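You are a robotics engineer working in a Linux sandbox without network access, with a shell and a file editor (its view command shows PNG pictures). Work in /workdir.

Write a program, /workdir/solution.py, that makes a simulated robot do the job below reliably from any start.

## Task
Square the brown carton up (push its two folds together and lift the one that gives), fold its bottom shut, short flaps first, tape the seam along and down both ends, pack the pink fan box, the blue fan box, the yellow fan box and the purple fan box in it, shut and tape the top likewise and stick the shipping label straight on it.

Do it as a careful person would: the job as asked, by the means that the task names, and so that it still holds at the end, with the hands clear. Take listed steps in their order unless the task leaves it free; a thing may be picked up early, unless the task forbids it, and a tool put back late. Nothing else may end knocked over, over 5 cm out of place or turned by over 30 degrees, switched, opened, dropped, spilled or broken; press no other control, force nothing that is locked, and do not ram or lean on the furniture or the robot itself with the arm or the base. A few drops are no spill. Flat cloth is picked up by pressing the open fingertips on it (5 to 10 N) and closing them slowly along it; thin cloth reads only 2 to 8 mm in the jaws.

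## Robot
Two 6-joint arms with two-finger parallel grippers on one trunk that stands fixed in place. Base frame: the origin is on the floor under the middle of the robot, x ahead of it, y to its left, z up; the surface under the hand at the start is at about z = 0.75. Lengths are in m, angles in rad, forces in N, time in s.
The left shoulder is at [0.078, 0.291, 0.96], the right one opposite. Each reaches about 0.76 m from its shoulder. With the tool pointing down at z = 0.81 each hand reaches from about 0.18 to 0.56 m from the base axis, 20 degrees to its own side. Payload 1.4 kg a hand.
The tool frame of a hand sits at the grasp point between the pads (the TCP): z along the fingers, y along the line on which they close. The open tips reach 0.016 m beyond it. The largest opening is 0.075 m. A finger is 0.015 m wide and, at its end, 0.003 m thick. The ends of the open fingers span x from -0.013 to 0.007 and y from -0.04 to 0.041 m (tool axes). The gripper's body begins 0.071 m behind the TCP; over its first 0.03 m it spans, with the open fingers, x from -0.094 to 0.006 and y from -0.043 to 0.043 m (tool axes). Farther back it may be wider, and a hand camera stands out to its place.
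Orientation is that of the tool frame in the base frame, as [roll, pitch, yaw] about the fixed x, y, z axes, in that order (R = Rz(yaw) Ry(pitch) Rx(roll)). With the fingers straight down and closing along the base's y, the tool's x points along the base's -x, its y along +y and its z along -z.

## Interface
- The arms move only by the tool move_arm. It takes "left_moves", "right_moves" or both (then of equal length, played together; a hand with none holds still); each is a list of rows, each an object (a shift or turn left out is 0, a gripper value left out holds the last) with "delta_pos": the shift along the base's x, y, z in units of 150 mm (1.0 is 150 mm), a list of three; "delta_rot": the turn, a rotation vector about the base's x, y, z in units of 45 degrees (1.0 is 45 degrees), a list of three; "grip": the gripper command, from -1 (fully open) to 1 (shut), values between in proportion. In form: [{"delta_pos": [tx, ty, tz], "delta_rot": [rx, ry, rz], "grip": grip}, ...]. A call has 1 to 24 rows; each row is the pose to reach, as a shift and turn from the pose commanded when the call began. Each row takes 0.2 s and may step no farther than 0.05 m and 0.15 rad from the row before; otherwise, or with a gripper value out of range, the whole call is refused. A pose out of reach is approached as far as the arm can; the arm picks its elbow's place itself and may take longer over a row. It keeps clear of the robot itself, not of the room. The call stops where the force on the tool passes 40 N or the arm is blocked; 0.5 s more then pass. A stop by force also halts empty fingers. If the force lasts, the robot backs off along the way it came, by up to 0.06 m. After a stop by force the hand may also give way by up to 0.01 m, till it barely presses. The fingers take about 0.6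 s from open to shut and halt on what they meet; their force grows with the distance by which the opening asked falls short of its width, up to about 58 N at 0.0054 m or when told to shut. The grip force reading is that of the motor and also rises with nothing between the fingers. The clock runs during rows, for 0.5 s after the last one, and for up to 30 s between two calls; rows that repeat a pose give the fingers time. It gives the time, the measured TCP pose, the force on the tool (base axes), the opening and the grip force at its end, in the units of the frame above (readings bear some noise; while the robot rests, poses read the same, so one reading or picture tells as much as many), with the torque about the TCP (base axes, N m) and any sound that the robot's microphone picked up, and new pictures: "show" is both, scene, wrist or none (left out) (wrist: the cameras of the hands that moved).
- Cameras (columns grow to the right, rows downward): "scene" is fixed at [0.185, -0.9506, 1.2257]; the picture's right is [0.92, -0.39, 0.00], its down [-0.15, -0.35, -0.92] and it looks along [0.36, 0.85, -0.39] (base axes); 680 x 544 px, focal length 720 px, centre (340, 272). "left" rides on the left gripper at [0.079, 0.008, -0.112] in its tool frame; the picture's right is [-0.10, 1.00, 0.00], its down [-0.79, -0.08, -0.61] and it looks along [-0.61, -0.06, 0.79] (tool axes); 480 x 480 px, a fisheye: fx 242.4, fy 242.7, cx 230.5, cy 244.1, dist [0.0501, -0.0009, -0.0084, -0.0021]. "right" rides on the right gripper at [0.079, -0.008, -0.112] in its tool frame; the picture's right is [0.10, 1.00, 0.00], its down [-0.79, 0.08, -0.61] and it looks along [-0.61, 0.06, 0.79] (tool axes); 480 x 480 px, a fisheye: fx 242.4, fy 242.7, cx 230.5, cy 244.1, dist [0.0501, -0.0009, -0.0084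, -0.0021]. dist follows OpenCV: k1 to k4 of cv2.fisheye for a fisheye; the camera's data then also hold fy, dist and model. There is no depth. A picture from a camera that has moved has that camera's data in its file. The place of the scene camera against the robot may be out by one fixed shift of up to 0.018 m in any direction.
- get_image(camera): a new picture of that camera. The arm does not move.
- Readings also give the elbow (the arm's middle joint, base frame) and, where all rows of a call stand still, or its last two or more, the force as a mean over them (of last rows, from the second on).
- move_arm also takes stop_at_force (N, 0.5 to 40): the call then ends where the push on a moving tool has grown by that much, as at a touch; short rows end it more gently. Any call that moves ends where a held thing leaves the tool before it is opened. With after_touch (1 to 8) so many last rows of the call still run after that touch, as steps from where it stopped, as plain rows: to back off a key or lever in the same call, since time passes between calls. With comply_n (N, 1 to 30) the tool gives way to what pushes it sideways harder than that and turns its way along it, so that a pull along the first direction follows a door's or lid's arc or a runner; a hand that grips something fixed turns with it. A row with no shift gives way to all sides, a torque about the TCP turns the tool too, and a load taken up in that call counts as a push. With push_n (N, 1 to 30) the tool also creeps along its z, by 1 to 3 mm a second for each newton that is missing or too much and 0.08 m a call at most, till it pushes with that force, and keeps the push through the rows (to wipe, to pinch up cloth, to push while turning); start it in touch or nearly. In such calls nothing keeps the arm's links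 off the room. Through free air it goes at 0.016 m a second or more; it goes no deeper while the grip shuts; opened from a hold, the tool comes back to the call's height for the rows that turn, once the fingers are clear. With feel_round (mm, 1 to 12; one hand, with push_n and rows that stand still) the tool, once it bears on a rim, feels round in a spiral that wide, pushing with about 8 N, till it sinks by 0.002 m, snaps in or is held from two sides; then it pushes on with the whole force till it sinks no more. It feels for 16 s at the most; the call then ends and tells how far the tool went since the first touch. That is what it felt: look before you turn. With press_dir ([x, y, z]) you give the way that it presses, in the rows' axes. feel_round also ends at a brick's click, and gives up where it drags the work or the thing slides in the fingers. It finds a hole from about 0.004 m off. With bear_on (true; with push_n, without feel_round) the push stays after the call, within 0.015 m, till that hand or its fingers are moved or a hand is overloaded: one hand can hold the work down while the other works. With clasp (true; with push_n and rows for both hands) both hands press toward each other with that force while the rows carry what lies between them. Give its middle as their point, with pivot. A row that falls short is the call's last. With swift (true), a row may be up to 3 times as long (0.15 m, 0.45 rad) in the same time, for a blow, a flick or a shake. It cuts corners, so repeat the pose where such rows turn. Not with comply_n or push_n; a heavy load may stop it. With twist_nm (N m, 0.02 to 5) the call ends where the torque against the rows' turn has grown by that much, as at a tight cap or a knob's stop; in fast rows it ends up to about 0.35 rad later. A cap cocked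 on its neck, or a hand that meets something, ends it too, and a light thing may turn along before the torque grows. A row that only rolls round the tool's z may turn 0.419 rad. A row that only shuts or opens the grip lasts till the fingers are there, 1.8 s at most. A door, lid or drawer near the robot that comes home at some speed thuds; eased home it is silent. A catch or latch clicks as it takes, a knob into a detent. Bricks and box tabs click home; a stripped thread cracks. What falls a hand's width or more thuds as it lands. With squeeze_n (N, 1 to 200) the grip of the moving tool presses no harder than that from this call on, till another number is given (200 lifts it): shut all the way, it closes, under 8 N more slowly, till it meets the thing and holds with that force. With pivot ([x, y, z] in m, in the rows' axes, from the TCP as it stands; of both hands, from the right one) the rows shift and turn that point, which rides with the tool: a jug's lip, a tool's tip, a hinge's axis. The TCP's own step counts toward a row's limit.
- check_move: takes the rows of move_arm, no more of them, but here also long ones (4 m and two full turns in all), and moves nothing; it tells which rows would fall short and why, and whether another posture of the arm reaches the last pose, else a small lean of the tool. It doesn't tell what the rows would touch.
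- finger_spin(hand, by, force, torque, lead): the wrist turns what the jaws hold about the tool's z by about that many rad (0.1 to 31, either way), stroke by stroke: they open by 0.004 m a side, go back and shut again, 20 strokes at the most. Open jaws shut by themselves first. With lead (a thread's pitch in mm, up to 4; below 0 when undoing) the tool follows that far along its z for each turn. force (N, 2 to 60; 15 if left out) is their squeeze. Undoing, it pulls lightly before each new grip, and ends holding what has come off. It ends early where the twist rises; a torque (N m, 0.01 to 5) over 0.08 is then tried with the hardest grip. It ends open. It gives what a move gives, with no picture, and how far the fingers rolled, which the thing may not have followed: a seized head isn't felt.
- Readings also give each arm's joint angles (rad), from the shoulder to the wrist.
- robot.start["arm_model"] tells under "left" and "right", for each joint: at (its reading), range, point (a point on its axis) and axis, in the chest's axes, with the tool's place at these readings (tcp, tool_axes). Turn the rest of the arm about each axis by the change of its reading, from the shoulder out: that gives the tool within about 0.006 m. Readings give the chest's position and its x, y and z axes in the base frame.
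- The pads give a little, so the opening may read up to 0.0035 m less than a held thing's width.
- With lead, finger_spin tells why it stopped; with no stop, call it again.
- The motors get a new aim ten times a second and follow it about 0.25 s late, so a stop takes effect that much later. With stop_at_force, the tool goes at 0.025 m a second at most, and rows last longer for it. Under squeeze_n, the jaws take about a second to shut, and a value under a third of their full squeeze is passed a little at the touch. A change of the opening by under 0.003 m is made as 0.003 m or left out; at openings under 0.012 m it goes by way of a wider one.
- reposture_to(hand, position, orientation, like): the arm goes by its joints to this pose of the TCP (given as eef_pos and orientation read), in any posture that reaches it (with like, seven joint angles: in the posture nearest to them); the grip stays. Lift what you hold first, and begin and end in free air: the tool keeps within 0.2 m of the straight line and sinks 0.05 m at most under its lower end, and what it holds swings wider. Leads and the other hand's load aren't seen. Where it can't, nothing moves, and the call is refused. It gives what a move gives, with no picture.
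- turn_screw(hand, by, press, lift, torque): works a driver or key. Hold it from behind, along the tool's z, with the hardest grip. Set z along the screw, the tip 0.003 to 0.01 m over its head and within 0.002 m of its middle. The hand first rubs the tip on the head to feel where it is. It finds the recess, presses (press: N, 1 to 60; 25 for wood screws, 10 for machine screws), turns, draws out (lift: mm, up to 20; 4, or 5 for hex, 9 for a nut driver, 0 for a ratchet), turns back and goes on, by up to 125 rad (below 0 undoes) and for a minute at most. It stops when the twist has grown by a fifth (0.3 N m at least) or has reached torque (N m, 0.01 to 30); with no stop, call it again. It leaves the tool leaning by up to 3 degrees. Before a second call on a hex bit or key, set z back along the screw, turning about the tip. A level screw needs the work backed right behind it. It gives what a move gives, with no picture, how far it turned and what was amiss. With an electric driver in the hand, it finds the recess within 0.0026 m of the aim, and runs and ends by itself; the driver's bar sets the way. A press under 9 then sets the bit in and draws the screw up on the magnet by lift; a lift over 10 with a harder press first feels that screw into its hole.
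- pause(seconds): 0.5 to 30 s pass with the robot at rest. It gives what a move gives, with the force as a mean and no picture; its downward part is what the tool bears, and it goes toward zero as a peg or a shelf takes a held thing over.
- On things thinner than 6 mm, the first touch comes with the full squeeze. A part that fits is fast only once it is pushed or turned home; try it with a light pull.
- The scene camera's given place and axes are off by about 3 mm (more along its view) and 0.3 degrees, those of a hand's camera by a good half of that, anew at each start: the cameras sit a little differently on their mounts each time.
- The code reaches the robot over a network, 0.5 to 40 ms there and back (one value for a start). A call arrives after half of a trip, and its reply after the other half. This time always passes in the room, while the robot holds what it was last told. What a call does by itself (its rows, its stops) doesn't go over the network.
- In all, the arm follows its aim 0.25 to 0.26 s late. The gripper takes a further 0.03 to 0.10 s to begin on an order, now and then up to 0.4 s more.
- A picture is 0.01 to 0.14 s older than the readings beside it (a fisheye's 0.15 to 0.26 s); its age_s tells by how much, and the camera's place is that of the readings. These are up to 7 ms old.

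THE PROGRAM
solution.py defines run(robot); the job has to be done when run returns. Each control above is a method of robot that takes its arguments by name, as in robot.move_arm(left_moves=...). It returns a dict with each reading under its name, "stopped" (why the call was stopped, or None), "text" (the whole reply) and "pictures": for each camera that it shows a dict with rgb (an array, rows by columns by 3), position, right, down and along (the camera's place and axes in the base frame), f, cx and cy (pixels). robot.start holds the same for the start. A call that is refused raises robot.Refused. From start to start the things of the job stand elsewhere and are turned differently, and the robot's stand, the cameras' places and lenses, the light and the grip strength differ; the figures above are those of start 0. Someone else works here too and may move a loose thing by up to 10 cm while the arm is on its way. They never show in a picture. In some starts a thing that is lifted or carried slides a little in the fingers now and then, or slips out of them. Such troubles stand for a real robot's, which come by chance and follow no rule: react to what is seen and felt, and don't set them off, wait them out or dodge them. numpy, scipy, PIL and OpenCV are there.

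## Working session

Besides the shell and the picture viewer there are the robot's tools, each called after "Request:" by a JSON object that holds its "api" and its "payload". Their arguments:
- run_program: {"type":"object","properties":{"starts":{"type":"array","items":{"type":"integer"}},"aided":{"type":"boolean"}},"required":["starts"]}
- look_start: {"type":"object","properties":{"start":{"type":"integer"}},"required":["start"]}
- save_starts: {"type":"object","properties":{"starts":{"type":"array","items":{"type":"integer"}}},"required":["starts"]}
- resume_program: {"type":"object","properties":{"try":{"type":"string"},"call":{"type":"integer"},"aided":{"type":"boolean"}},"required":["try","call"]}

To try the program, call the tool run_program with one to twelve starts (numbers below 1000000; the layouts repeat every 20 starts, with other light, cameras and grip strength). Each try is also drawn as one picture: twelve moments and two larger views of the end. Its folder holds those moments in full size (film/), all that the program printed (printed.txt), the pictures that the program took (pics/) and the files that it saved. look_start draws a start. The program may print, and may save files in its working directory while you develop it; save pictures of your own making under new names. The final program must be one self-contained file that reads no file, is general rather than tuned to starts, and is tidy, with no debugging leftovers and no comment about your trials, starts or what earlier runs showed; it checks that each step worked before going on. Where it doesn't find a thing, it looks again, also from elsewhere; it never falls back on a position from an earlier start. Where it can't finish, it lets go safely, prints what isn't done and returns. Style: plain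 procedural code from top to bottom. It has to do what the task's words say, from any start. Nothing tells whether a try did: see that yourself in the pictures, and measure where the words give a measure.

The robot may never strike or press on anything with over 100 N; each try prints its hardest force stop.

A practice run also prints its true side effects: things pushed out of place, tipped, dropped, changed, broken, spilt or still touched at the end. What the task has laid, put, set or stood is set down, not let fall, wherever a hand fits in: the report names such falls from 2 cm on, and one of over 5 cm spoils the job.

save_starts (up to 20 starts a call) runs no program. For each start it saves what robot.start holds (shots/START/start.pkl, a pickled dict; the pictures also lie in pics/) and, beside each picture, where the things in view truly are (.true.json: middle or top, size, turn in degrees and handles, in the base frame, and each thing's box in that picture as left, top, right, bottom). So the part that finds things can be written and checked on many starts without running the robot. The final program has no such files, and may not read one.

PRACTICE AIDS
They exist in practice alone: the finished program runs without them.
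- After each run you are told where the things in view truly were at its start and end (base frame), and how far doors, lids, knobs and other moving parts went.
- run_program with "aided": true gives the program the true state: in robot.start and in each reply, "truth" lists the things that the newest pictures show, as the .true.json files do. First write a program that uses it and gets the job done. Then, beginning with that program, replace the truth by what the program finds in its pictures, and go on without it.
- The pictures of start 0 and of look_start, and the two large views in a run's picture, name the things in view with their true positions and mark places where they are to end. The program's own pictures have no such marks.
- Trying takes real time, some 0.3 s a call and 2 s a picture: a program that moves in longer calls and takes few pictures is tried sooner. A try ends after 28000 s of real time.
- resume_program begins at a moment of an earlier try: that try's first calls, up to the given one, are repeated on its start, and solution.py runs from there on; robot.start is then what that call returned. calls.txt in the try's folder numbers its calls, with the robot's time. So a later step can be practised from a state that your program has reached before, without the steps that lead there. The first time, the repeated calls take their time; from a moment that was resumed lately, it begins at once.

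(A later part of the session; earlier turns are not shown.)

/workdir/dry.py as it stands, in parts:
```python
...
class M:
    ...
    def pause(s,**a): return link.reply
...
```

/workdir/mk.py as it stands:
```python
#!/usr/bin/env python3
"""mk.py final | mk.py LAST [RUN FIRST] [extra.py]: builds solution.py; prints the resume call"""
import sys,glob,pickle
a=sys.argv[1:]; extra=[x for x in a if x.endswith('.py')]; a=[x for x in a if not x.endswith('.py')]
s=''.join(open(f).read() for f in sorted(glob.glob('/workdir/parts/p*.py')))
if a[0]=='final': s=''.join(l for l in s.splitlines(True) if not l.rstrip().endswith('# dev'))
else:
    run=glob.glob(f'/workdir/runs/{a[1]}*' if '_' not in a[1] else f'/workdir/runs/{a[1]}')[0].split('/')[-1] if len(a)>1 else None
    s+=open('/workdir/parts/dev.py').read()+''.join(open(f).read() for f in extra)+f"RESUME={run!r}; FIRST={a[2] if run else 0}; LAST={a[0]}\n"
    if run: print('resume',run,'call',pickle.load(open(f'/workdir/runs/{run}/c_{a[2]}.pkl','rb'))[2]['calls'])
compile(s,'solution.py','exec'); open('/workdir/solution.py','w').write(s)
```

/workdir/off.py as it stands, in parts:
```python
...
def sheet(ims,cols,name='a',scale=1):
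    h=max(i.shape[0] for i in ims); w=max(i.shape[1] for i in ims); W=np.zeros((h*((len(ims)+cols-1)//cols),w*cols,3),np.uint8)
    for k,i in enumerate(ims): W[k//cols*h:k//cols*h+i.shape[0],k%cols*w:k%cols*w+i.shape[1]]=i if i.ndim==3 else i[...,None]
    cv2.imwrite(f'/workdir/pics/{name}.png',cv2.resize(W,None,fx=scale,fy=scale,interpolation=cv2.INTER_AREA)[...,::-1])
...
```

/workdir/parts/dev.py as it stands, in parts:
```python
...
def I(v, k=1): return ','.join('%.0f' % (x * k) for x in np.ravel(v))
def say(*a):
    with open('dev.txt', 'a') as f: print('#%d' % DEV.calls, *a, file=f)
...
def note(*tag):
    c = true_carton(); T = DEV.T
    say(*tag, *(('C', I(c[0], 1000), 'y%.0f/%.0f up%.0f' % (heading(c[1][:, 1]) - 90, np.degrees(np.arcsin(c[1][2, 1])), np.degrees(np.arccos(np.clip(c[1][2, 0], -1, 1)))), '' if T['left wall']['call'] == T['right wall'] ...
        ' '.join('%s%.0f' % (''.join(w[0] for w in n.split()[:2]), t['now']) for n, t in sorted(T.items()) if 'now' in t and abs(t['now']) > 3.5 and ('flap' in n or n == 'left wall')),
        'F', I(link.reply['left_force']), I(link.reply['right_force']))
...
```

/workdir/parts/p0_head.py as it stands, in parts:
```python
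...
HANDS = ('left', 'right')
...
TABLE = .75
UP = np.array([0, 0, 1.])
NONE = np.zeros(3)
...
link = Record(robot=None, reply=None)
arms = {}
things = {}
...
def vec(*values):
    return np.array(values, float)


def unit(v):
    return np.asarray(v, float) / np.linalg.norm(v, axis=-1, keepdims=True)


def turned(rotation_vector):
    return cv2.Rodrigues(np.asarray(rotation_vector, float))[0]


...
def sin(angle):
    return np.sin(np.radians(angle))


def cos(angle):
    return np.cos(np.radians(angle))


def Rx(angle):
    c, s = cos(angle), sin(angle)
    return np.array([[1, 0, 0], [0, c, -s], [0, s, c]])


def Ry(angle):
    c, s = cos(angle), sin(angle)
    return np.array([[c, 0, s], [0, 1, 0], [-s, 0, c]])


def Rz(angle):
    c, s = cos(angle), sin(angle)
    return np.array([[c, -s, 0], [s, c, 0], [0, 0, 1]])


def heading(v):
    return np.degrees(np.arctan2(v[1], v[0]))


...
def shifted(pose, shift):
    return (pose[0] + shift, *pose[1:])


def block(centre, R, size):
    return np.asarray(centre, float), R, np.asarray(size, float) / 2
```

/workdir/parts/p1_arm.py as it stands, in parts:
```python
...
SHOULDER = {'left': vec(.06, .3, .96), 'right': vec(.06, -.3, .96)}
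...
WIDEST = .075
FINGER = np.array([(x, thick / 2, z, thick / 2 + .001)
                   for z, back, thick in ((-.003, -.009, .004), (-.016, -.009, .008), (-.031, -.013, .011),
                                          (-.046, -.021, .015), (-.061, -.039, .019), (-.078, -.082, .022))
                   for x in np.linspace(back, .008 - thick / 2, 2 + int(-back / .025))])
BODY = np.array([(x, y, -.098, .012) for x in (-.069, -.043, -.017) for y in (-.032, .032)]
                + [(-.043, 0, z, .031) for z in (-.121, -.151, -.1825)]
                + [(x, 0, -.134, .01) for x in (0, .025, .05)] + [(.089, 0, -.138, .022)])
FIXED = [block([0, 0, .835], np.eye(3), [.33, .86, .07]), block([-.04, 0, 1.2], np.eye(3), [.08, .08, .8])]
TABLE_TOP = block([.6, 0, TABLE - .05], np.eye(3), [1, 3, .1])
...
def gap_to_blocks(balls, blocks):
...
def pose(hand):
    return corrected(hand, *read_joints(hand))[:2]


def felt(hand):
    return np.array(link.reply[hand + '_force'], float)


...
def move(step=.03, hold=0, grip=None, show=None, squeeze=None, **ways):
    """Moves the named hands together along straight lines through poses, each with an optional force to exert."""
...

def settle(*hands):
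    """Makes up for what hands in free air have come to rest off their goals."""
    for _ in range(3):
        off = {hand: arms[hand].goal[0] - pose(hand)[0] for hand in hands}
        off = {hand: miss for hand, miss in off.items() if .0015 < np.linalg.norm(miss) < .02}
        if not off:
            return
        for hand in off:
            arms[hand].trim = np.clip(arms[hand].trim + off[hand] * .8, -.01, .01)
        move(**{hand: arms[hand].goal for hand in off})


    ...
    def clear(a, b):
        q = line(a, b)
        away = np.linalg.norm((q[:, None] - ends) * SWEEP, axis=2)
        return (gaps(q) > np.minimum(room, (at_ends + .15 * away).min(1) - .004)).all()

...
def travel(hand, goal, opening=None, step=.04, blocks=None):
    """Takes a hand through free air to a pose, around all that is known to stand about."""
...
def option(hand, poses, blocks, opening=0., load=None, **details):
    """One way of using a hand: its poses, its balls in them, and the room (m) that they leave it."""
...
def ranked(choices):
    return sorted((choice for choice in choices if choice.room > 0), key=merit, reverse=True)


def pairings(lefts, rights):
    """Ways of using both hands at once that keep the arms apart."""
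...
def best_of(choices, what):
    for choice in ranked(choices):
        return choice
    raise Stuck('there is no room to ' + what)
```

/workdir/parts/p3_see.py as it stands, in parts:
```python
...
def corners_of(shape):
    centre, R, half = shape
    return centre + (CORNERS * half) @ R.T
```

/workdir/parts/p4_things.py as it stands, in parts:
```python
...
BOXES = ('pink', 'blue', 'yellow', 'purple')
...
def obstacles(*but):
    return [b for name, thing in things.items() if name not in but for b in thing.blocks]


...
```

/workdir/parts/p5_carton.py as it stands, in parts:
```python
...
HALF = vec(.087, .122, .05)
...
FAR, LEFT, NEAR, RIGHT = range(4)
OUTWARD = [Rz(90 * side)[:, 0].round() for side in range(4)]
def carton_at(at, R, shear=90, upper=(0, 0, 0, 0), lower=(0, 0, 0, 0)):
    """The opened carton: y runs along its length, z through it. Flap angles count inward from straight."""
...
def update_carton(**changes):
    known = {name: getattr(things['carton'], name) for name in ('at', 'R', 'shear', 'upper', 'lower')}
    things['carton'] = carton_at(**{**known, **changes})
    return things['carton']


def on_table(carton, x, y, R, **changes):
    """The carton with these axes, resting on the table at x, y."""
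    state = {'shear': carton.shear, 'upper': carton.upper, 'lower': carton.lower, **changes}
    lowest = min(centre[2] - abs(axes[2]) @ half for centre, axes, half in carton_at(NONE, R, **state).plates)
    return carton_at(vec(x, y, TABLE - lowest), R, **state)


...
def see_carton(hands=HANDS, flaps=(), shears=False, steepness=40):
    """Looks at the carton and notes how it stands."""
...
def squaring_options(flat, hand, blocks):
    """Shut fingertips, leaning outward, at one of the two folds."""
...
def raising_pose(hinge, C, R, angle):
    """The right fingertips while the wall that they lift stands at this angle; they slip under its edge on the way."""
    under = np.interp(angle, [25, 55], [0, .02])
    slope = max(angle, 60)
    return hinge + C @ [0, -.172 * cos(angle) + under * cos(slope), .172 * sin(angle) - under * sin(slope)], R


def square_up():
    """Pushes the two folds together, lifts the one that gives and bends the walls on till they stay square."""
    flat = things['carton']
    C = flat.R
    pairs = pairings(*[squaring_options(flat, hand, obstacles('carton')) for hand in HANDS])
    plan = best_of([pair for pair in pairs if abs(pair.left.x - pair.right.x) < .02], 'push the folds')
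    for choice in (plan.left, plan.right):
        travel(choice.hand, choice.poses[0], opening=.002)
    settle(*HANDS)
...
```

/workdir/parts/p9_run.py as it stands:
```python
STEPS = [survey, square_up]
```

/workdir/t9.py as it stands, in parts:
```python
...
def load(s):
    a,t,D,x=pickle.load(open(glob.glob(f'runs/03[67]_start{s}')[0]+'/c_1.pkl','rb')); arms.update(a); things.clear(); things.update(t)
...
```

```bash
cd /workdir && cat exp/e4.py | head -50; echo ------; cat exp/e5.py | head -50; grep -l "fold" exp/*.py
```

```text
def run(robot):
    resume(robot,'012_start7')
    W,C=cframe([.376,-.057],-81)
    Rg=Ry(-30)@DOWN; pg=np.array([-.19,.034,-.008])
    def hand(o,G): return (o+G@pg,G@Rg)
    def carry(o,G,f=0): return pressing('right',pressing('right',hand(o,G),[0,0,4.3],o+G@[-.12,.05,0]),[0,0,-f],o)
    go(right=carry(np.array([.40,.0,.84]),Gf(55,25))); gin()
    go(left=([.42,.07,.83],Rz(-80)@Ry(-35)@DOWN),grip={'left':-1}); pic('left')
    go(left=([.44,.05,.87],Rz(-70)@Ry(-50)@DOWN),grip={'left':-1}); pic('left')
    go(right=carry(W(.04,-.12,.06),Gf(70,9)))
    go(left=tip(W(0,.06,.03),C@Rz(-50)@Ry(-25)@DOWN),grip={'left':.95})
    go(left=tip(W(0,.06,-.015),C@Rz(-50)@Ry(-25)@DOWN),grip={'left':.95})
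    for f in (0,6,12,18):
        go(right=carry(W(.04,-.12,.026),Gf(70,9),f),step=.01,hold=3); gin(f)
    for x in (.02,-.01,-.05):
        go(right=carry(W(x,-.12,.026),Gf(70,9),12),step=.01); gin(x)
    go(right=carry(W(-.05,-.12,.06),Gf(70,9)),step=.01); gin(x)
    pic('left'); tr(); print(others())
    dump()
------
def run(robot):
    resume(robot,'008_start7')
    W,C=cframe([.361,-.046],-80)
    pic('scene'); pic('left'); pic('right')
    def arc(a,r,lean,psi=75): A=np.radians(a); return tip(W(0,-.12-r*np.cos(A),.003+r*np.sin(A)),C@Ry(psi-90)@Rx(lean)@DOWN)
    go(right=arc(85,.088,45,60),step=.01); cp()
    go(right=arc(65,.088,55,60),step=.01); cp()
    def L(c,C,psi,gap=0): return tip(c+C@([0,.122+gap,0]+Ry(psi-90)@[-.02,0,-.045]),C@Ry(psi-90)@Rx(-26)@DOWN)
    def Rr(c,C,psi): return tip(c+C@[0,-.122,0],C@Ry(psi-90)@Rx(38)@DOWN)
    c=W(0,0,.085)
    go(left=[(S['cmd']['left'][0]+C@[0,.012,0],None),L(c,C,35,.012),L(c,C,35)],step=.02); cp()
    def clasp(c,C,psi,f): return dict(left=pressing('left',L(c,C,psi),C@[0,-f,.5],c+C@[0,.122,0]),right=pressing('right',Rr(c,C,60+(psi-35)*.55),C@[0,f,.5]))
    go(**clasp(c,C,35,2),step=.01); cp()
    go(**clasp(c,C,35,8),step=.01); cp(); pic('scene');pic('left'); pic('right')
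    c2=np.array([.37,-.07,.93]); C2=np.eye(3)
    go(**clasp(c+[0,0,.06],C,35,8),step=.015); cp()
    for psi in (45,65,85,105,125):
        go(**clasp(c2,C2,psi,8),step=.015,turn=.08); cp(psi)
    pic('scene');pic('left'); pic('right')
    go(**clasp(c2-[0,0,.05],C2,125,8),step=.01); cp()
    go(**clasp(c2-[0,0,.05],C2,125,0),step=.01); cp()
    go(left=(S['cmd']['left'][0]+[0,.05,0],None),right=(S['cmd']['right'][0]+[0,-.05,0],None),step=.01); cp()
    pic('scene'); dump()
```

```bash
cd /workdir && tail -32 runs/008_start7/solution.py; cat runs/008_start7/printed.txt | head -40 | cut -c1-220; python3 - <<'E'
import pickle,numpy as np
L=pickle.load(open('runs/038_start7/log.pkl','rb'))
for r in L[3:12]: print(r['call'],r['right_eef_pos'],r['right_force'],r['left_eef_pos'],r['left_force'])
E
```

```text
    if c.get('model')=='fisheye':
        r=np.hypot(Q[...,0],Q[...,1])+1e-12; t=np.arctan2(r,Q[...,2]); k=c['dist']; t2=t*t
        s=t*(1+t2*(k[0]+t2*(k[1]+t2*(k[2]+t2*k[3]))))/r
    else: s=1/np.maximum(Q[...,2],1e-6)
    return np.stack([c['cx']+c['f']*s*Q[...,0],c['cy']+c.get('fy',c['f'])*s*Q[...,1]],-1)
def ray(c,uv):
    uv=np.asarray(uv,float); x=(uv[...,0]-c['cx'])/c['f']; y=(uv[...,1]-c['cy'])/c.get('fy',c['f'])
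    if c.get('model')=='fisheye':
        d=np.hypot(x,y)+1e-12; t=d.copy(); k=c['dist']
        for _ in range(8): t2=t*t; t=d/(1+t2*(k[0]+t2*(k[1]+t2*(k[2]+t2*k[3]))))
        Q=np.stack([np.sin(t)*x/d,np.sin(t)*y/d,np.cos(t)],-1)
    else:
        Q=np.stack([x,y,np.ones_like(x)],-1); Q/=np.linalg.norm(Q,axis=-1,keepdims=True)
    return Q@cam_axes(c).T
def onz(c,uv,z):
    d=ray(c,uv); return c['position']+d*((z-c['position'][2])/d[...,2])[...,None]
def rect(c,o,ex,ey,w,h,res):
    u,v=np.meshgrid(np.arange(w),np.arange(h)); P=np.asarray(o)+u[...,None]*res*np.asarray(ex)+v[...,None]*res*np.asarray(ey)
    m=proj(c,P).astype(np.float32); return cv2.remap(c['rgb'],m[...,0],m[...,1],cv2.INTER_CUBIC)
def save(n,im): cv2.imwrite('/workdir/pics/'+n+'.png',im[...,::-1])
def run(robot):
    resume(robot,'007_start7')
    W,C=cframe([.361,-.046],-80)
    RL=C@Rx(-30)@Ry(-15)@DOWN
    def arc(a,r=.170): A=np.radians(a); return tip(W(0,-.12-r*np.cos(A),.003+r*np.sin(A)),C@Rx(30+a*.3)@Ry(-15)@DOWN)
    L=tip(W(0,.122,0),RL)
    for a,f in ((10,12),(20,4),(35,1),(60,0),(75,0),(90,0)):
        go(left=pressing('left',L,C@[0,-f,-2]),right=pressing('right',arc(a,.17-min(a,60)*.0004),C@[0,f,0]),step=.01); st(a,['right']); tt()
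    pic('scene')
    for a in (85,80,70,60,90,100,90,80,70):
        go(right=arc(a,.146),step=.01,hold=3); print(a,ang('left wall'),S['r']['right_force'])
    tr(); dump()
10 t=50.0 r p [ 0.4069 -0.3357  0.7923] err [ 29.3 -53.2 -20.3] [-13.2  -8.6   0.7] F [0.7, -10.4, -0.2] w 0.0016 0.1
 C [0.357, -0.045, 0.752] -80.0 0 batofl=0.2 bawa=171.9 frbofl=0.1 lebofl=0.0 letofl=0.0 lewa=8.1 ribofl=-0.0 ritofl=-0.0 riwa=8.1
20 t=51.5 r p [ 0.4085 -0.3353  0.8137] err [ 12.8 -28.7 -12.4] [-7.6 -3.5  0.1] F [3.7, -7.1, -0.5] w 0.0021 0.1
 C [0.358, -0.045, 0.757] -80.0 3 batofl=0.2 bawa=171.2 frbofl=0.1 lebofl=0.0 letofl=0.0 lewa=8.8 ribofl=-0.0 ritofl=-0.0 riwa=8.8
35 t=52.8 r p [ 0.4137 -0.3284  0.8463] err [ 15.  -31.7  -9.1] [-7.2 -4.6 -0.3] F [1.3, -6.6, 0.4] w 0.002 0.1
 C [0.359, -0.044, 0.767] -79.0 7 bawa=171.2 frbofl=0.1 frtofl=0.0 lebofl=0.0 letofl=0.0 lewa=8.8 ribofl=-0.0 ritofl=-0.0 riwa=8.8
60 t=54.5 r p [ 0.4133 -0.273   0.8966] err [ 21.9 -24.9   7. ] [-3.8 -6.  -2.2] F [2.0, -9.1, 7.5] w 0.0024 0.1
 C [0.363, -0.043, 0.752] -78.0 0 bawa=127.8 frbofl=0.5 frtofl=0.0 lebofl=0.0 letofl=0.0 lewa=52.3 ribofl=-0.0 ritofl=-0.1 riwa=52.2
75 t=55.9 r p [ 0.401 -0.216  0.925] err [15.5 -1.9 21.7] [ 3.3 -4.  -1.2] F [1.9, -4.2, 7.7] w 0.0029 2.0
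 C [0.363, -0.045, 0.753] -78.0 1 bawa=103.4 frbofl=0.5 frtofl=0.0 lebofl=0.0 letofl=0.0 lewa=76.6 ribofl=-0.0 ritofl=-0.1 riwa=76.6
90 t=57.7 r p [ 0.3819 -0.1795  0.9122] err [ 2.9 -1.9  4.9] [ 1.  -0.9 -0.3] F [-1.9, -1.4, 0.8] w 0.002 0.0
 C [0.361, -0.046, 0.754] -79.0 1 bawa=88.0 frbofl=0.5 frtofl=0.0 lebofl=0.0 letofl=0.0 lewa=92.0 ribofl=-0.0 ritofl=-0.1 riwa=92.0
85 88.0 [-0.8, -1.1, 0.1]
80 82.8 [-0.8, -0.3, -0.1]
70 73.2 [-0.9, -0.4, 0.4]
60 63.0 [-1.4, 0.2, 0.1]
90 85.2 [-0.3, -1.7, -0.6]
100 94.4 [0.7, -5.1, -0.3]
90 87.5 [0.0, -0.5, 0.1]
80 75.3 [0.3, -1.1, 0.6]
70 65.1 [-0.3, -0.8, -0.6]
 C [0.358, -0.046, 0.762] -80.0 4 babofl=0.1 batofl=0.2 bawa=114.9 lebofl=0.0 letofl=0.4 lewa=65.1 ribofl=-0.0 ritofl=-0.1 riwa=65.1
51 [0.4193, -0.3597, 0.8141] [-0.4, -0.4, 0.9] [0.3327, 0.0799, 0.8089] [0.1, 0.1, 0.3]
52 [0.4193, -0.3597, 0.814] [-0.5, 0.6, 0.1] [0.3341, 0.0788, 0.8094] [0.7, 0.0, 1.0]
53 [0.4212, -0.3587, 0.7657] [-0.5, -1.2, 5.7] [0.3365, 0.0763, 0.7638] [-3.0, 5.3, 11.7]
54 [0.4194, -0.3572, 0.7673] [0.3, 0.1, -0.7] [0.3365, 0.0764, 0.7639] [-3.7, 4.5, 12.8]
55 [0.4173, -0.3582, 0.7714] [-0.5, -0.8, 0.0] [0.3365, 0.0764, 0.7639] [-2.6, 4.5, 10.7]
56 [0.4195, -0.3597, 0.7738] [-1.5, 0.4, 0.1] [0.3364, 0.0764, 0.7639] [-3.5, 4.4, 11.8]
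57 [0.4192, -0.3526, 0.7733] [-0.6, -0.8, -0.1] [0.3364, 0.0761, 0.7644] [-1.0, 4.3, 8.2]
58 [0.4187, -0.3442, 0.7776] [0.6, -5.4, -0.2] [0.3327, 0.0693, 0.765] [-1.3, 7.6, 7.1]
59 [0.3895, -0.2917, 0.8002] [0.1, -0.3, -0.5] [0.3555, 0.0153, 0.8015] [0.9, -0.4, 1.6]
```

```bash
cd /workdir && python3 - <<'E'
p='parts/p5_carton.py'; s=open(p).read()
i=s.index('def square_up():')
s=s[:i]+'''def span():
    return np.linalg.norm(pose('left')[0] - pose('right')[0])


def raise_fold(height):
    """Pushes the two folds together, with the right fingertips at this height, and lifts the fold that gives."""
    flat = things['carton']
    C = flat.R
    pairs = pairings(*[squaring_options(flat, hand, obstacles('carton')) for hand in HANDS])
    plan = best_of([pair for pair in pairs if abs(pair.left.x - pair.right.x) < .02], 'push the folds')
    for choice in (plan.left, plan.right):
        travel(choice.hand, choice.poses[0], opening=.002)
    settle(*HANDS)
    left, right = plan.left.poses[1], plan.right.poses[1]
    move(.01, left=shifted(left, -.003 * UP), right=shifted(right, -.003 * UP))
    ground = {hand: pose(hand)[0][2] - TABLE for hand in HANDS}
    note('touch', I(list(ground.values()), 1000), plan.left.x, plan.right.x, I(plan.room, 1000))  # dev
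    left, right = shifted(left, ground['left'] * UP), shifted(right, (ground['right'] + height) * UP)
    for _ in range(4):
        move(.01, left=left, right=right)
        move(.004, left=shifted(left, C @ [0, -.012, 0]), right=shifted(right, C @ [0, .018, 0]))
        miss = right[0][2] - pose('right')[0][2]
        note('miss', I(miss, 1e4), I(span(), 1000))  # dev
        if abs(miss) < .001:
            break
        arms['right'].trim = arms['right'].trim + miss * UP
    left, right = [(pose(hand)[0], R) for hand, (_, R) in zip(HANDS, (left, right))]
    hinge = right[0] + C @ [0, .172, -.006]

    def push(angle, force):
        along = force * C @ unit([0, .244 + .172 * cos(angle), -.172 * sin(angle)])
        move(.01, left=(*left, along * [-1, -1, .3] - 2 * UP), right=(*raising_pose(hinge, C, right[1], angle), along))
        note(angle, force, I(span(), 1000), I(C.T @ (pose('left')[0] - left[0]), 1000), I(C.T @ (pose('right')[0] - arms['right'].goal[0]), 1000))  # dev
        return np.linalg.norm(felt('right')) > force / 2

    gives = False
    if push(2, 5) and push(3, 10):
        width = span()
        for force in (12, 15, 18, 21):
            if not push(32, force):
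                break
            gives = span() < width - .009
            if gives:
                break
    if gives:
        for angle, force in ((45, 6), (60, 2), (75, 1), (92, 0)):
            push(angle, force)
    else:
        push(32, 0)
    move(left=shifted(left, C @ [0, .02, 0] - .07 * left[1][:, 2]))
    move(left=shifted(arms['left'].goal, C @ [0, .1, .03]))
    if gives:
        move(.015, right=[raising_pose(hinge, C, right[1], angle) for angle in (105, 120, OVERBEND)], hold=3)
        note('over')  # dev
        move(.015, right=[raising_pose(hinge, C, right[1], angle) for angle in (120, 105, 90, 75)])
        note('back')  # dev
        things['carton'] = carton_at(hinge + C @ [-plan.right.x, .122, 0], C @ Ry(-90))
    move(right=shifted(arms['right'].goal, C @ [0, -.05, .03]))
    return gives


def square_up():
    raise_fold(.005)
    see_carton(shears=True)


OVERBEND = 133
'''
open(p,'w').write(s)
E
./mk.py 1 036_start7 1; python3 dry.py "see_carton=lambda **k:0" | tail -3
```

```text
resume 036_start7 call 47
#55 32 0 392 -5,7,-7 -0,0,-0 C 393,-141,757 y9/1 up90 old  F -0,0,0 -2,1,-1
#58 END t=135
```

Request:
{"api": "resume_program", "payload": {"try": "036_start7", "call": 47, "aided": true}}

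```text
start 7: the program ran to its end; ended at 159 s after 26 calls; force stops 0; side effects: none; picture: runs/039_start7/film.png
truly, at the start (base frame, m): brown carton middle [0.376, -0.057, 0.752], turned -81.0 degrees; pink fan box middle [0.393, 0.149, 0.77], turned 171.0 degrees; brown carton inside top [0.332, -0.064, 0.838], turned -81.0 degrees; blue fan box middle [0.352, 0.269, 0.77], turned 172.0 degrees; yellow fan box middle [0.578, 0.168, 0.77], turned -1.0 degrees; purple fan box middle [0.614, -0.007, 0.77], turned -91.0 degrees; shipping label middle [0.702, -0.299, 0.825], turned -86.0 degrees; brown carton front bottom flap middle [0.283, -0.071, 0.752], turned to 0.0 degrees (shut 90.0, open 0.0); brown carton left bottom flap middle [0.281, -0.036, 0.759], turned to 0.0 degrees (shut 90.0, open 0.0); brown carton left wall middle [0.37, -0.022, 0.759], turned to 2.0 degrees (shut 90.0, open 0.0); brown carton back bottom flap middle [0.309, -0.239, 0.762], turned to 0.0 degrees (shut 90.0, open 0.0); brown carton back wall middle [0.402, -0.225, 0.762], turned to 178.0 degrees (shut 90.0, open 0.0); brown carton left top flap middle [0.459, -0.009, 0.759], turned to 0.0 degrees (shut 90.0, open 0.0); brown carton front top flap middle [0.468, -0.043, 0.752], turned to 0.0 degrees (shut 90.0, open 0.0); brown carton right bottom flap middle [0.318, -0.273, 0.755], turned to -0.0 degrees (shut 90.0, open 0.0); brown carton right wall middle [0.407, -0.26, 0.755], turned to 2.0 degrees (shut 90.0, open 0.0)
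truly, at the end (base frame, m): brown carton middle [0.381, -0.062, 0.752], turned -79.0 degrees; pink fan box middle [0.394, 0.152, 0.77], turned 173.0 degrees; brown carton inside top [0.337, -0.07, 0.838], turned -79.0 degrees; blue fan box middle [0.352, 0.269, 0.77], turned 172.0 degrees; yellow fan box middle [0.578, 0.168, 0.77], turned -1.0 degrees; purple fan box middle [0.614, -0.007, 0.77], turned -91.0 degrees; shipping label middle [0.702, -0.299, 0.825], turned -86.0 degrees; brown carton right bottom flap middle [0.319, -0.224, 0.834], turned to -0.0 degrees (shut 90.0, open 0.0); brown carton right wall middle [0.408, -0.207, 0.834], turned to 72.4 degrees (shut 90.0, open 0.0); brown carton back bottom flap middle [0.298, -0.13, 0.918], turned to 0.0 degrees (shut 90.0, open 0.0); brown carton back wall middle [0.39, -0.112, 0.918], turned to 107.6 degrees (shut 90.0, open 0.0); brown carton left wall middle [0.363, 0.032, 0.835], turned to 72.4 degrees (shut 90.0, open 0.0); brown carton left top flap middle [0.452, 0.048, 0.835], turned to 1.2 degrees (shut 90.0, open 0.0); brown carton right top flap middle [0.496, -0.191, 0.834], turned to -0.0 degrees (shut 90.0, open 0.0); brown carton left bottom flap middle [0.275, 0.016, 0.835], turned to 0.0 degrees (shut 90.0, open 0.0); brown carton back top flap middle [0.482, -0.095, 0.918], turned to -0.3 degrees (shut 90.0, open 0.0)
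truly, parts that move: brown carton front bottom flap turns from 90 (shut) to 0 (open) degrees: 0 at the start, 0 to 0.1 on the way, 0.1 at the end; brown carton left bottom flap turns from 90 (shut) to 0 (open) degrees: 0 at the start, 0 to 0 on the way, 0 at the end; brown carton left wall turns from 90 (shut) to 0 (open) degrees: 2 at the start, 2 to 134.8 on the way, 72.4 at the end; brown carton back bottom flap turns from 90 (shut) to 0 (open) degrees: 0 at the start, 0 to 0 on the way, 0 at the end; brown carton back wall turns from 90 (shut) to 0 (open) degrees: 178 at the start, 45.2 to 178 on the way, 107.6 at the end; brown carton left top flap turns from 90 (shut) to 0 (open) degrees: 0 at the start, 0 to 2.4 on the way, 1.2 at the end; brown carton front top flap turns from 90 (shut) to 0 (open) degrees: 0 at the start, 0 to 0 on the way, 0 at the end; brown carton right bottom flap turns from 90 (shut) to 0 (open) degrees: -0 at the start, -0 to -0 on the way, -0 at the end
```

```bash
cd /workdir && cat > d.sh <<'E'
#!/bin/bash
# d.sh [n]: prints dev.txt of the newest run number
r=$(ls runs | sort | tail -1 | cut -d_ -f1)
for f in runs/${r}_*; do echo "--- $f"; tail -n ${1:-60} $f/dev.txt | cut -c1-${2:-200}; done
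E
chmod +x d.sh; ./d.sh
```

```text
--- runs/039_start7
#47 == 1 square_up t=117
#53 touch 4,3 -0.015 0 14 C 393,-141,757 y9/1 up90   F -4,3,8 -1,-2,4
#55 miss 42 419 C 393,-132,757 y10/1 up90   F -2,5,8 2,-2,0
#57 miss 2 417 C 393,-132,757 y10/1 up90   F -2,6,7 0,-0,-0
#58 2 5 417 -1,-0,-0 1,1,2 C 393,-131,758 y10/1 up90   F -1,4,2 1,-5,-1
#59 3 10 417 -1,1,-1 3,1,2 C 393,-131,758 y10/1 up90   F -3,12,2 2,-10,-0
#60 32 12 400 -1,1,-1 7,1,8 C 393,-117,800 y11/1 up90  lw33 F -2,12,3 0,-11,5
#61 45 6 391 -1,1,-1 9,-12,6 C 393,-109,812 y11/1 up90  lw42 F -3,7,4 1,-9,6
#62 60 2 371 -0,0,-0 14,-21,11 C 392,-93,824 y11/1 up90  lw56 F -1,3,5 2,-8,8
#63 75 1 337 0,0,-0 11,-10,18 C 388,-70,836 y12/1 up90  lw74 F -0,1,5 -1,-5,8
#64 92 0 294 1,1,0 10,2,21 C 383,-43,840 y12/1 up90  lw94 F -1,1,4 0,-3,8
#67 over C 375,6,814 y10/-0 up90  lw135 F 1,0,0 1,-0,2
#68 back C 386,-65,839 y11/0 up90  lw88 F -0,-0,0 -2,-1,8
#73 seen 391,-88,835 y10 s72 0,0,0,0 0.97 C 390,-87,834 y11/0 up90  lw72 F -2,-1,-0 -0,-1,0
#73 END t=159
```

```bash
cd /workdir && cat > parts/p6_clasp.py <<'E'


# ---------------------------------------------------------------- carrying the carton between both hands

CLASP = 5.


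def carried(carton, side, roll, swing, place):
    """Poses of the carton while it is lifted, rolled about one wall's normal, swung about the vertical and set down."""
    way = []
    for share in (0, .25, .5, .75, 1):
        R = Rz(swing * share) @ carton.R @ turned(OUTWARD[side] * np.radians(roll * share))
        way.append(on_table(carton, *(carton.at[:2] + (place - carton.at[:2]) * share), R))
    height = max(max(step.at[2] for step in way) + .02, way[0].at[2] + .05, way[-1].at[2] + .05)
    return [(way[0].at, way[0].R)] + [(vec(*step.at[:2], height), step.R) for step in way] + [(way[-1].at, way[-1].R)]


def clasp_options(hand, carton, side, way, blocks, spread):
    """Fingertips on the middle of a wall: spread ones steer the carton, shut ones are a pivot."""
    own = carton_at(NONE, np.eye(3), carton.shear, carton.upper, carton.lower)
    middle, facing, _ = own.plates[side]
    opening = WIDEST if spread else .002
    way = [(*way[0], .025)] + [(*step, .005) for step in way] + [(*way[-1], .025)]
    if spread:
        holds = [(spin, tilt, 0) for spin, tilt in product(range(0, 360, 15), (-35, -20, 0, 20, 40))]
    else:
        holds = list(product(range(-60, 61, 20), (-55, -45, -33), range(-135, 136, 45)))
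    for spin, tilt, twist in holds:
        poses = [(at + R @ (middle + facing[:, 0] * out),
                  (R @ facing if spread else Rz(heading(R @ facing[:, 0]))) @ Rx(spin) @ Ry(tilt - 90) @ Rz(twist))
                 for at, R, out in way]
        choice = option(hand, poses, blocks, opening, hold=(spin, tilt, twist), side=side,
                        bonus=-.02 * abs(sin(spin)) * spread * (not link.rigid))
        if choice.room > 0:
            near = [np.c_[(balls[:, :3] - at) @ R, balls[:, 3]] for balls, (at, R, _) in zip(choice.balls, way)]
            if gap_to_blocks(np.array(near)[:, ~FINGERTIPS], own.plates).min() > .004:
                yield choice


def clasp_plans(carton, side, roll, swing, place):
    way, blocks = carried(carton, side, roll, swing, place), obstacles('carton')
    sides = dict(zip(HANDS, (side, (side + 2) % 4)))
    plans = []
    for steering in HANDS:
        plans += pairings(*[list(clasp_options(hand, carton, sides[hand], way, blocks, hand == steering)) for hand in HANDS])
    for plan in plans:
        plan.way = way
    return plans
E
python3 - <<'E'
p='/workdir/parts/p1_arm.py'; s=open(p).read()
s=s.replace("""FIXED = [block""","""FINGERTIPS = np.r_[np.tile(FINGER[:, 2] > -.02, 2), np.zeros(len(BODY) + 17, bool)]
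FIXED = [block""")
open(p,'w').write(s)
E
cat >> off.py <<'E'
def load(s,k=1):
    run=glob.glob(f'/workdir/runs/03[67]_start{s}')[0] if isinstance(s,int) else '/workdir/runs/'+s
    a,t,D,x=pickle.load(open(run+f'/c_{k}.pkl','rb')); arms.update(a); things.clear(); things.update(t); vars(link).update(x); return Record(**D)
E
cat > t10.py <<'E'
from off import *
load(7); link.rigid=False
for n in BOXES: things.pop(n)
def show(tag,P):
    P=ranked(P)
    print(tag, *([I(P[0].room,1000), [(I(c.opening,1000),c.hold,I(c.room,1000)) for c in (P[0].left,P[0].right)]] if P else ['none']))
c0=carton_at(NONE,np.eye(3))
for x,y,yaw in ((.39,-.07,10),(.33,-.05,-10),(.52,-.1,0)):
  c=on_table(c0,x,y,Rz(yaw)@Ry(-90))
  for goal in (0,25,45):
    t=time.time(); show(('stand',x,goal),clasp_plans(c,LEFT,90,goal-yaw,vec(.41,-.12)))
print(time.time()-t)
link.rigid=True
c0=carton_at(NONE,np.eye(3),upper=[90]*4)
for mid in (0,20,45):
    show(('flipA',mid),clasp_plans(on_table(c0,.41,-.12,Rz(45)),LEFT,90,mid-45,vec(.41,-.1)))
    show(('flipB',mid),clasp_plans(on_table(c0,.41,-.1,Rz(mid)@Ry(90)),LEFT,90,45-mid,vec(.41,-.12)))
for r in (90,-90):
  for mid in (45,70,90):
    show(('xflipA',r,mid),clasp_plans(on_table(c0,.41,-.12,Rz(45)),FAR,r,mid-45,vec(.41,-.1)))
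    show(('xflipB',r,mid),clasp_plans(on_table(c0,.41,-.1,Rz(mid)@Rx(r)),FAR,r,45-mid,vec(.41,-.12)))
E
python3 t10.py
```

```text
('stand', 0.39, 0) 12 [('75', (240, 20, 0), '12'), ('2', (20, -55, -90), '73')]
('stand', 0.39, 25) 29 [('75', (240, 20, 0), '29'), ('2', (40, -55, -90), '69')]
('stand', 0.39, 45) none
('stand', 0.33, 0) 21 [('75', (225, 20, 0), '21'), ('2', (20, -55, -45), '41')]
('stand', 0.33, 25) 12 [('75', (210, 20, 0), '16'), ('2', (20, -55, -90), '12')]
('stand', 0.33, 45) none
('stand', 0.52, 0) 30 [('75', (210, 20, 0), '30'), ('2', (20, -55, -90), '63')]
('stand', 0.52, 25) 49 [('75', (210, 20, 0), '49'), ('2', (40, -55, -90), '69')]
('stand', 0.52, 45) none
0.3466777801513672
('flipA', 0) 27 [('75', (120, 20, 0), '27'), ('2', (60, -55, -90), '29')]
('flipB', 0) none
('flipA', 20) 27 [('75', (120, 20, 0), '27'), ('2', (60, -55, 45), '31')]
('flipB', 20) none
('flipA', 45) 16 [('75', (150, 40, 0), '16'), ('2', (60, -55, 45), '31')]
('flipB', 45) none
('xflipA', 90, 45) 15 [('2', (-60, -55, 45), '66'), ('75', (210, 40, 0), '15')]
('xflipB', 90, 45) none
('xflipA', 90, 70) 9 [('75', (270, -35, 0), '9'), ('2', (-20, -55, -45), '34')]
('xflipB', 90, 70) 12 [('2', (-60, -55, 45), '51'), ('75', (300, 20, 0), '12')]
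('xflipA', 90, 90) none
('xflipB', 90, 90) none
('xflipA', -90, 45) none
('xflipB', -90, 45) none
('xflipA', -90, 70) 8 [('2', (-60, -55, 0), '51'), ('75', (120, 20, 0), '8')]
('xflipB', -90, 70) 9 [('75', (90, -35, 0), '9'), ('2', (-20, -55, -90), '42')]
('xflipA', -90, 90) 22 [('2', (-60, -55, 45), '60'), ('75', (150, 40, 0), '22')]
('xflipB', -90, 90) none
```

```bash
cd /workdir && python3 - <<'E'
p='parts/p6_clasp.py'; s=open(p).read()
s=s.replace("* spread * (not link.rigid))","* spread * (max(carton.upper + carton.lower) < 45))")
s+='''

def carry_carton(plan):
    """Clasps the carton by two walls and takes it along a way. Tells whether it stayed between the hands."""
    carton, hands = things['carton'], (plan.left, plan.right)
    inward = {c.hand: -carton.R.T @ carton.plates[c.side][1][:, 0] for c in hands}
    width = np.linalg.norm(plan.left.poses[1][0] - plan.right.poses[1][0])

    def go(numbers, force, sink=0., step=.01):
        move(step, **{c.hand: [(*shifted(c.poses[n], -sink * UP), force * plan.way[n - 1][1] @ inward[c.hand])
                               for n in numbers] for c in hands})
        note(list(numbers), force, I(span() - width, 1000), *[I(pose(h)[0] - arms[h].goal[0], 1000) for h in HANDS])  # dev
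        return abs(span() - width) < .018

    say('clasp', I(plan.room, 1000), plan.left.hold, plan.right.hold, plan.left.opening)  # dev
    for choice in hands:
        travel(choice.hand, choice.poses[0], opening=choice.opening)
    settle(*HANDS)
    go([1], .5)
    held = go([1], CLASP) and go([2], CLASP)
    if held:
        held = go(range(3, 7), CLASP, step=.02)
        go([7], CLASP * held, .002)
        update_carton(at=plan.way[-1][0], R=plan.way[-1][1])
        move(.01, **{c.hand: [pose(c.hand), c.poses[8]] for c in hands})
    else:
        move(.01, **{c.hand: c.poses[0] for c in hands})
    return held


def stand_up():
    carton = things['carton']
    carry_carton(best_of(clasp_plans(carton, LEFT, 90, 25 - carton.angle, WORK[:2]), 'turn the carton'))
    see_carton(shears=True)


def to_work():
    carton = things['carton']
    carry_carton(best_of(clasp_plans(carton, LEFT, 0, WORK[2] - carton.angle, WORK[:2]), 'turn the carton'))
    see_carton(shears=True)


WORK = vec(.41, -.12, 45)
'''
open(p,'w').write(s)
p='parts/p5_carton.py'; s=open(p).read()
s=s.replace("""(105, 120, OVERBEND)], hold=3)
""","""(105, 120, OVERBEND)])
        wait(10)
""")
open(p,'w').write(s)
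p='parts/p1_arm.py'; s=open(p).read()
s=s.replace("""def settle(""","""def wait(seconds):
    link.reply = link.robot.pause(seconds=seconds)


def settle(""")
open(p,'w').write(s)
E
echo "STEPS = [survey, square_up, stand_up, to_work]" > parts/p9_run.py
./mk.py 3 036_start7 1; cat > /tmp/o.py <<'E'
see_carton=lambda **k:0
def raise_fold(h): things['carton']=on_table(carton_at(NONE,np.eye(3)),.39,-.07,Rz(10)@Ry(-90))
span=lambda:.254
E
python3 dry.py "$(cat /tmp/o.py)" | tail -3
```

```text
resume 036_start7 call 47
#63 [7] 5.0 0 3,-14,15 -12,13,-2 C 393,-141,757 y9/1 up90 old  F -0,0,0 -2,1,-1
#64 END t=155
```

```bash
cd /workdir && python3 - <<'E'
p='parts/p6_clasp.py'; s=open(p).read()
s=s.replace("own = carton_at(NONE, np.eye(3), carton.shear,","own = carton_at(NONE, np.eye(3), 90,")
s=s.replace("""    carton, hands = things['carton'], (plan.left, plan.right)
    inward = {c.hand: -carton.R.T @ carton.plates[c.side][1][:, 0] for c in hands}
""","""    hands = (plan.left, plan.right)
""")
s=s.replace("force * plan.way[n - 1][1] @ inward[c.hand]","-force * plan.way[n - 1][1] @ OUTWARD[c.side]")
s=s.replace("[(*way[0], .025)]","[(*way[0], .03)]").replace("[(*way[-1], .025)]","[(*way[-1], .03)]")
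open(p,'w').write(s)
E
./mk.py 3 036_start7 1; python3 dry.py "$(cat /tmp/o.py)" | tail -1
```

```text
resume 036_start7 call 47
```

Request:
{"api": "resume_program", "payload": {"try": "036_start7", "call": 47, "aided": true}}

```text
start 7: the program ran to its end; ended at 169 s after 27 calls; force stops 0; side effects: none; picture: runs/040_start7/film.png
truly, at the start (base frame, m): brown carton middle [0.376, -0.057, 0.752], turned -81.0 degrees; pink fan box middle [0.393, 0.149, 0.77], turned 171.0 degrees; brown carton inside top [0.332, -0.064, 0.838], turned -81.0 degrees; blue fan box middle [0.352, 0.269, 0.77], turned 172.0 degrees; yellow fan box middle [0.578, 0.168, 0.77], turned -1.0 degrees; purple fan box middle [0.614, -0.007, 0.77], turned -91.0 degrees; shipping label middle [0.702, -0.299, 0.825], turned -86.0 degrees; brown carton front bottom flap middle [0.283, -0.071, 0.752], turned to 0.0 degrees (shut 90.0, open 0.0); brown carton left bottom flap middle [0.281, -0.036, 0.759], turned to 0.0 degrees (shut 90.0, open 0.0); brown carton left wall middle [0.37, -0.022, 0.759], turned to 2.0 degrees (shut 90.0, open 0.0); brown carton back bottom flap middle [0.309, -0.239, 0.762], turned to 0.0 degrees (shut 90.0, open 0.0); brown carton back wall middle [0.402, -0.225, 0.762], turned to 178.0 degrees (shut 90.0, open 0.0); brown carton left top flap middle [0.459, -0.009, 0.759], turned to 0.0 degrees (shut 90.0, open 0.0); brown carton front top flap middle [0.468, -0.043, 0.752], turned to 0.0 degrees (shut 90.0, open 0.0); brown carton right bottom flap middle [0.318, -0.273, 0.755], turned to -0.0 degrees (shut 90.0, open 0.0); brown carton right wall middle [0.407, -0.26, 0.755], turned to 2.0 degrees (shut 90.0, open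 0.0)
truly, at the end (base frame, m): brown carton middle [0.381, -0.065, 0.752], turned -79.0 degrees; pink fan box middle [0.393, 0.151, 0.77], turned 173.0 degrees; blue fan box middle [0.352, 0.269, 0.77], turned 172.0 degrees; yellow fan box middle [0.578, 0.168, 0.77], turned -1.0 degrees; purple fan box middle [0.614, -0.007, 0.77], turned -91.0 degrees; shipping label middle [0.702, -0.299, 0.825], turned -86.0 degrees; brown carton right bottom flap middle [0.318, -0.213, 0.837], turned to -0.0 degrees (shut 90.0, open 0.0); brown carton right wall middle [0.406, -0.197, 0.838], turned to 81.7 degrees (shut 90.0, open 0.0); brown carton back bottom flap middle [0.294, -0.106, 0.924], turned to 0.0 degrees (shut 90.0, open 0.0); brown carton left wall middle [0.361, 0.043, 0.838], turned to 81.7 degrees (shut 90.0, open 0.0); brown carton back wall middle [0.386, -0.089, 0.924], turned to 98.3 degrees (shut 90.0, open 0.0); brown carton left top flap middle [0.45, 0.058, 0.838], turned to 1.2 degrees (shut 90.0, open 0.0); brown carton left bottom flap middle [0.273, 0.026, 0.838], turned to -0.0 degrees (shut 90.0, open 0.0); brown carton right top flap middle [0.494, -0.18, 0.837], turned to -0.0 degrees (shut 90.0, open 0.0); brown carton back top flap middle [0.478, -0.072, 0.924], turned to -0.3 degrees (shut 90.0, open 0.0); brown carton front bottom flap middle [0.289, -0.082, 0.752], turned to 0.1 degrees (shut 90.0, open 0.0)
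truly, parts that move: brown carton front bottom flap turns from 90 (shut) to 0 (open) degrees: 0 at the start, 0 to 0.1 on the way, 0.1 at the end; brown carton left bottom flap turns from 90 (shut) to 0 (open) degrees: 0 at the start, 0 to 0 on the way, -0 at the end; brown carton left wall turns from 90 (shut) to 0 (open) degrees: 2 at the start, 2 to 135 on the way, 81.7 at the end; brown carton back bottom flap turns from 90 (shut) to 0 (open) degrees: 0 at the start, 0 to 0 on the way, 0 at the end; brown carton back wall turns from 90 (shut) to 0 (open) degrees: 178 at the start, 45 to 178 on the way, 98.3 at the end; brown carton left top flap turns from 90 (shut) to 0 (open) degrees: 0 at the start, 0 to 2.4 on the way, 1.2 at the end; brown carton front top flap turns from 90 (shut) to 0 (open) degrees: 0 at the start, 0 to 0 on the way, 0 at the end; brown carton right bottom flap turns from 90 (shut) to 0 (open) degrees: -0 at the start, -0 to -0 on the way, -0 at the end
```

```bash
cd /workdir && ./d.sh 24
```

```text
--- runs/040_start7
#47 == 1 square_up t=117
#53 touch 5,3 -0.015 0 14 C 393,-141,757 y9/1 up90   F -3,4,10 0,-0,3
#55 miss 41 419 C 393,-132,757 y9/1 up90   F -3,6,8 1,-2,0
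#57 miss 6 418 C 393,-132,757 y9/1 up90   F -3,7,8 1,-1,-0
#58 2 5 417 0,-1,0 2,-0,2 C 393,-132,757 y9/1 up90   F -1,4,5 1,-5,-0
#59 3 10 417 0,-1,0 3,-0,-1 C 393,-132,757 y9/1 up90   F -1,9,2 3,-10,-2
#60 32 12 403 -0,-0,0 9,-3,4 C 394,-119,798 y10/1 up90  lw32 F -1,12,4 3,-13,5
#61 45 6 392 -0,-0,-0 13,-14,4 C 395,-110,810 y11/1 up90  lw42 F -2,7,6 0,-8,4
#62 60 2 373 1,-1,1 16,-23,11 C 394,-94,824 y11/1 up90  lw56 F -1,2,6 0,-8,8
#63 75 1 339 -1,-1,1 17,-12,19 C 390,-71,836 y12/0 up90  lw74 F -2,1,5 2,-5,8
#64 92 0 293 1,-1,1 12,2,20 C 384,-42,840 y12/0 up90  lw95 F -0,1,6 -0,-1,4
#68 over C 376,4,814 y10/-1 up90  lw135 F -0,0,-0 -0,-1,3
#69 back C 387,-67,839 y10/0 up90  lw88 F 0,0,-0 -1,-0,6
#74 seen 391,-77,838 y10 s82 0,0,0,0 0.97 C 388,-77,838 y11/0 up90  lw82 F -1,-0,-0 1,-0,-0
#74 == 2 stand_up t=169
#74 FAIL Stuck there is no room to turn the carton stand_up:1179 best_of:458
```

```bash
cd /workdir && rm -f pics/a.png && cat >> off.py <<'E'
def plan_picture(k=330,extra=(),title=''):
    W=np.full((int(.85*k),int(1.25*k),3),255,np.uint8)
    def P(p): return (int((.48-p[1])*k),int((.9-p[0])*k))
    col=dict(pink=(255,100,160),blue=(0,0,255),yellow=(200,180,0),purple=(140,0,200),carton=(160,100,0),gun=(255,0,0),label=(0,140,140))
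    def draw(b,c): cv2.polylines(W,[cv2.convexHull(np.array([P(p) for p in corners_of(b)]))],True,c,1)
    for n,t in things.items():
        for b in t.blocks: draw(b,col.get(n,(130,130,130)))
    for b in extra: draw(b,(0,190,0))
    draw(FIXED[0],(0,0,0)); t=things['table']; cv2.polylines(W,[np.array([P((t.near,-1)),P((t.near,t.left)),P((1,t.left))])],False,(0,120,0),1)
    for h in HANDS: cv2.circle(W,P(SHOULDER[h]),int(.52*k),(215,215,215),1)
    cv2.putText(W,str(title),(5,20),0,.6,(0,0,0)); return W
E
python3 -c "
from off import *
ims=[]
for s in range(20):
    load(s); ims.append(plan_picture(300,[block([.41,-.12,0],Rz(45),HALF*2)],s))
sheet(ims,4)
"
```

```text
(no output)
```

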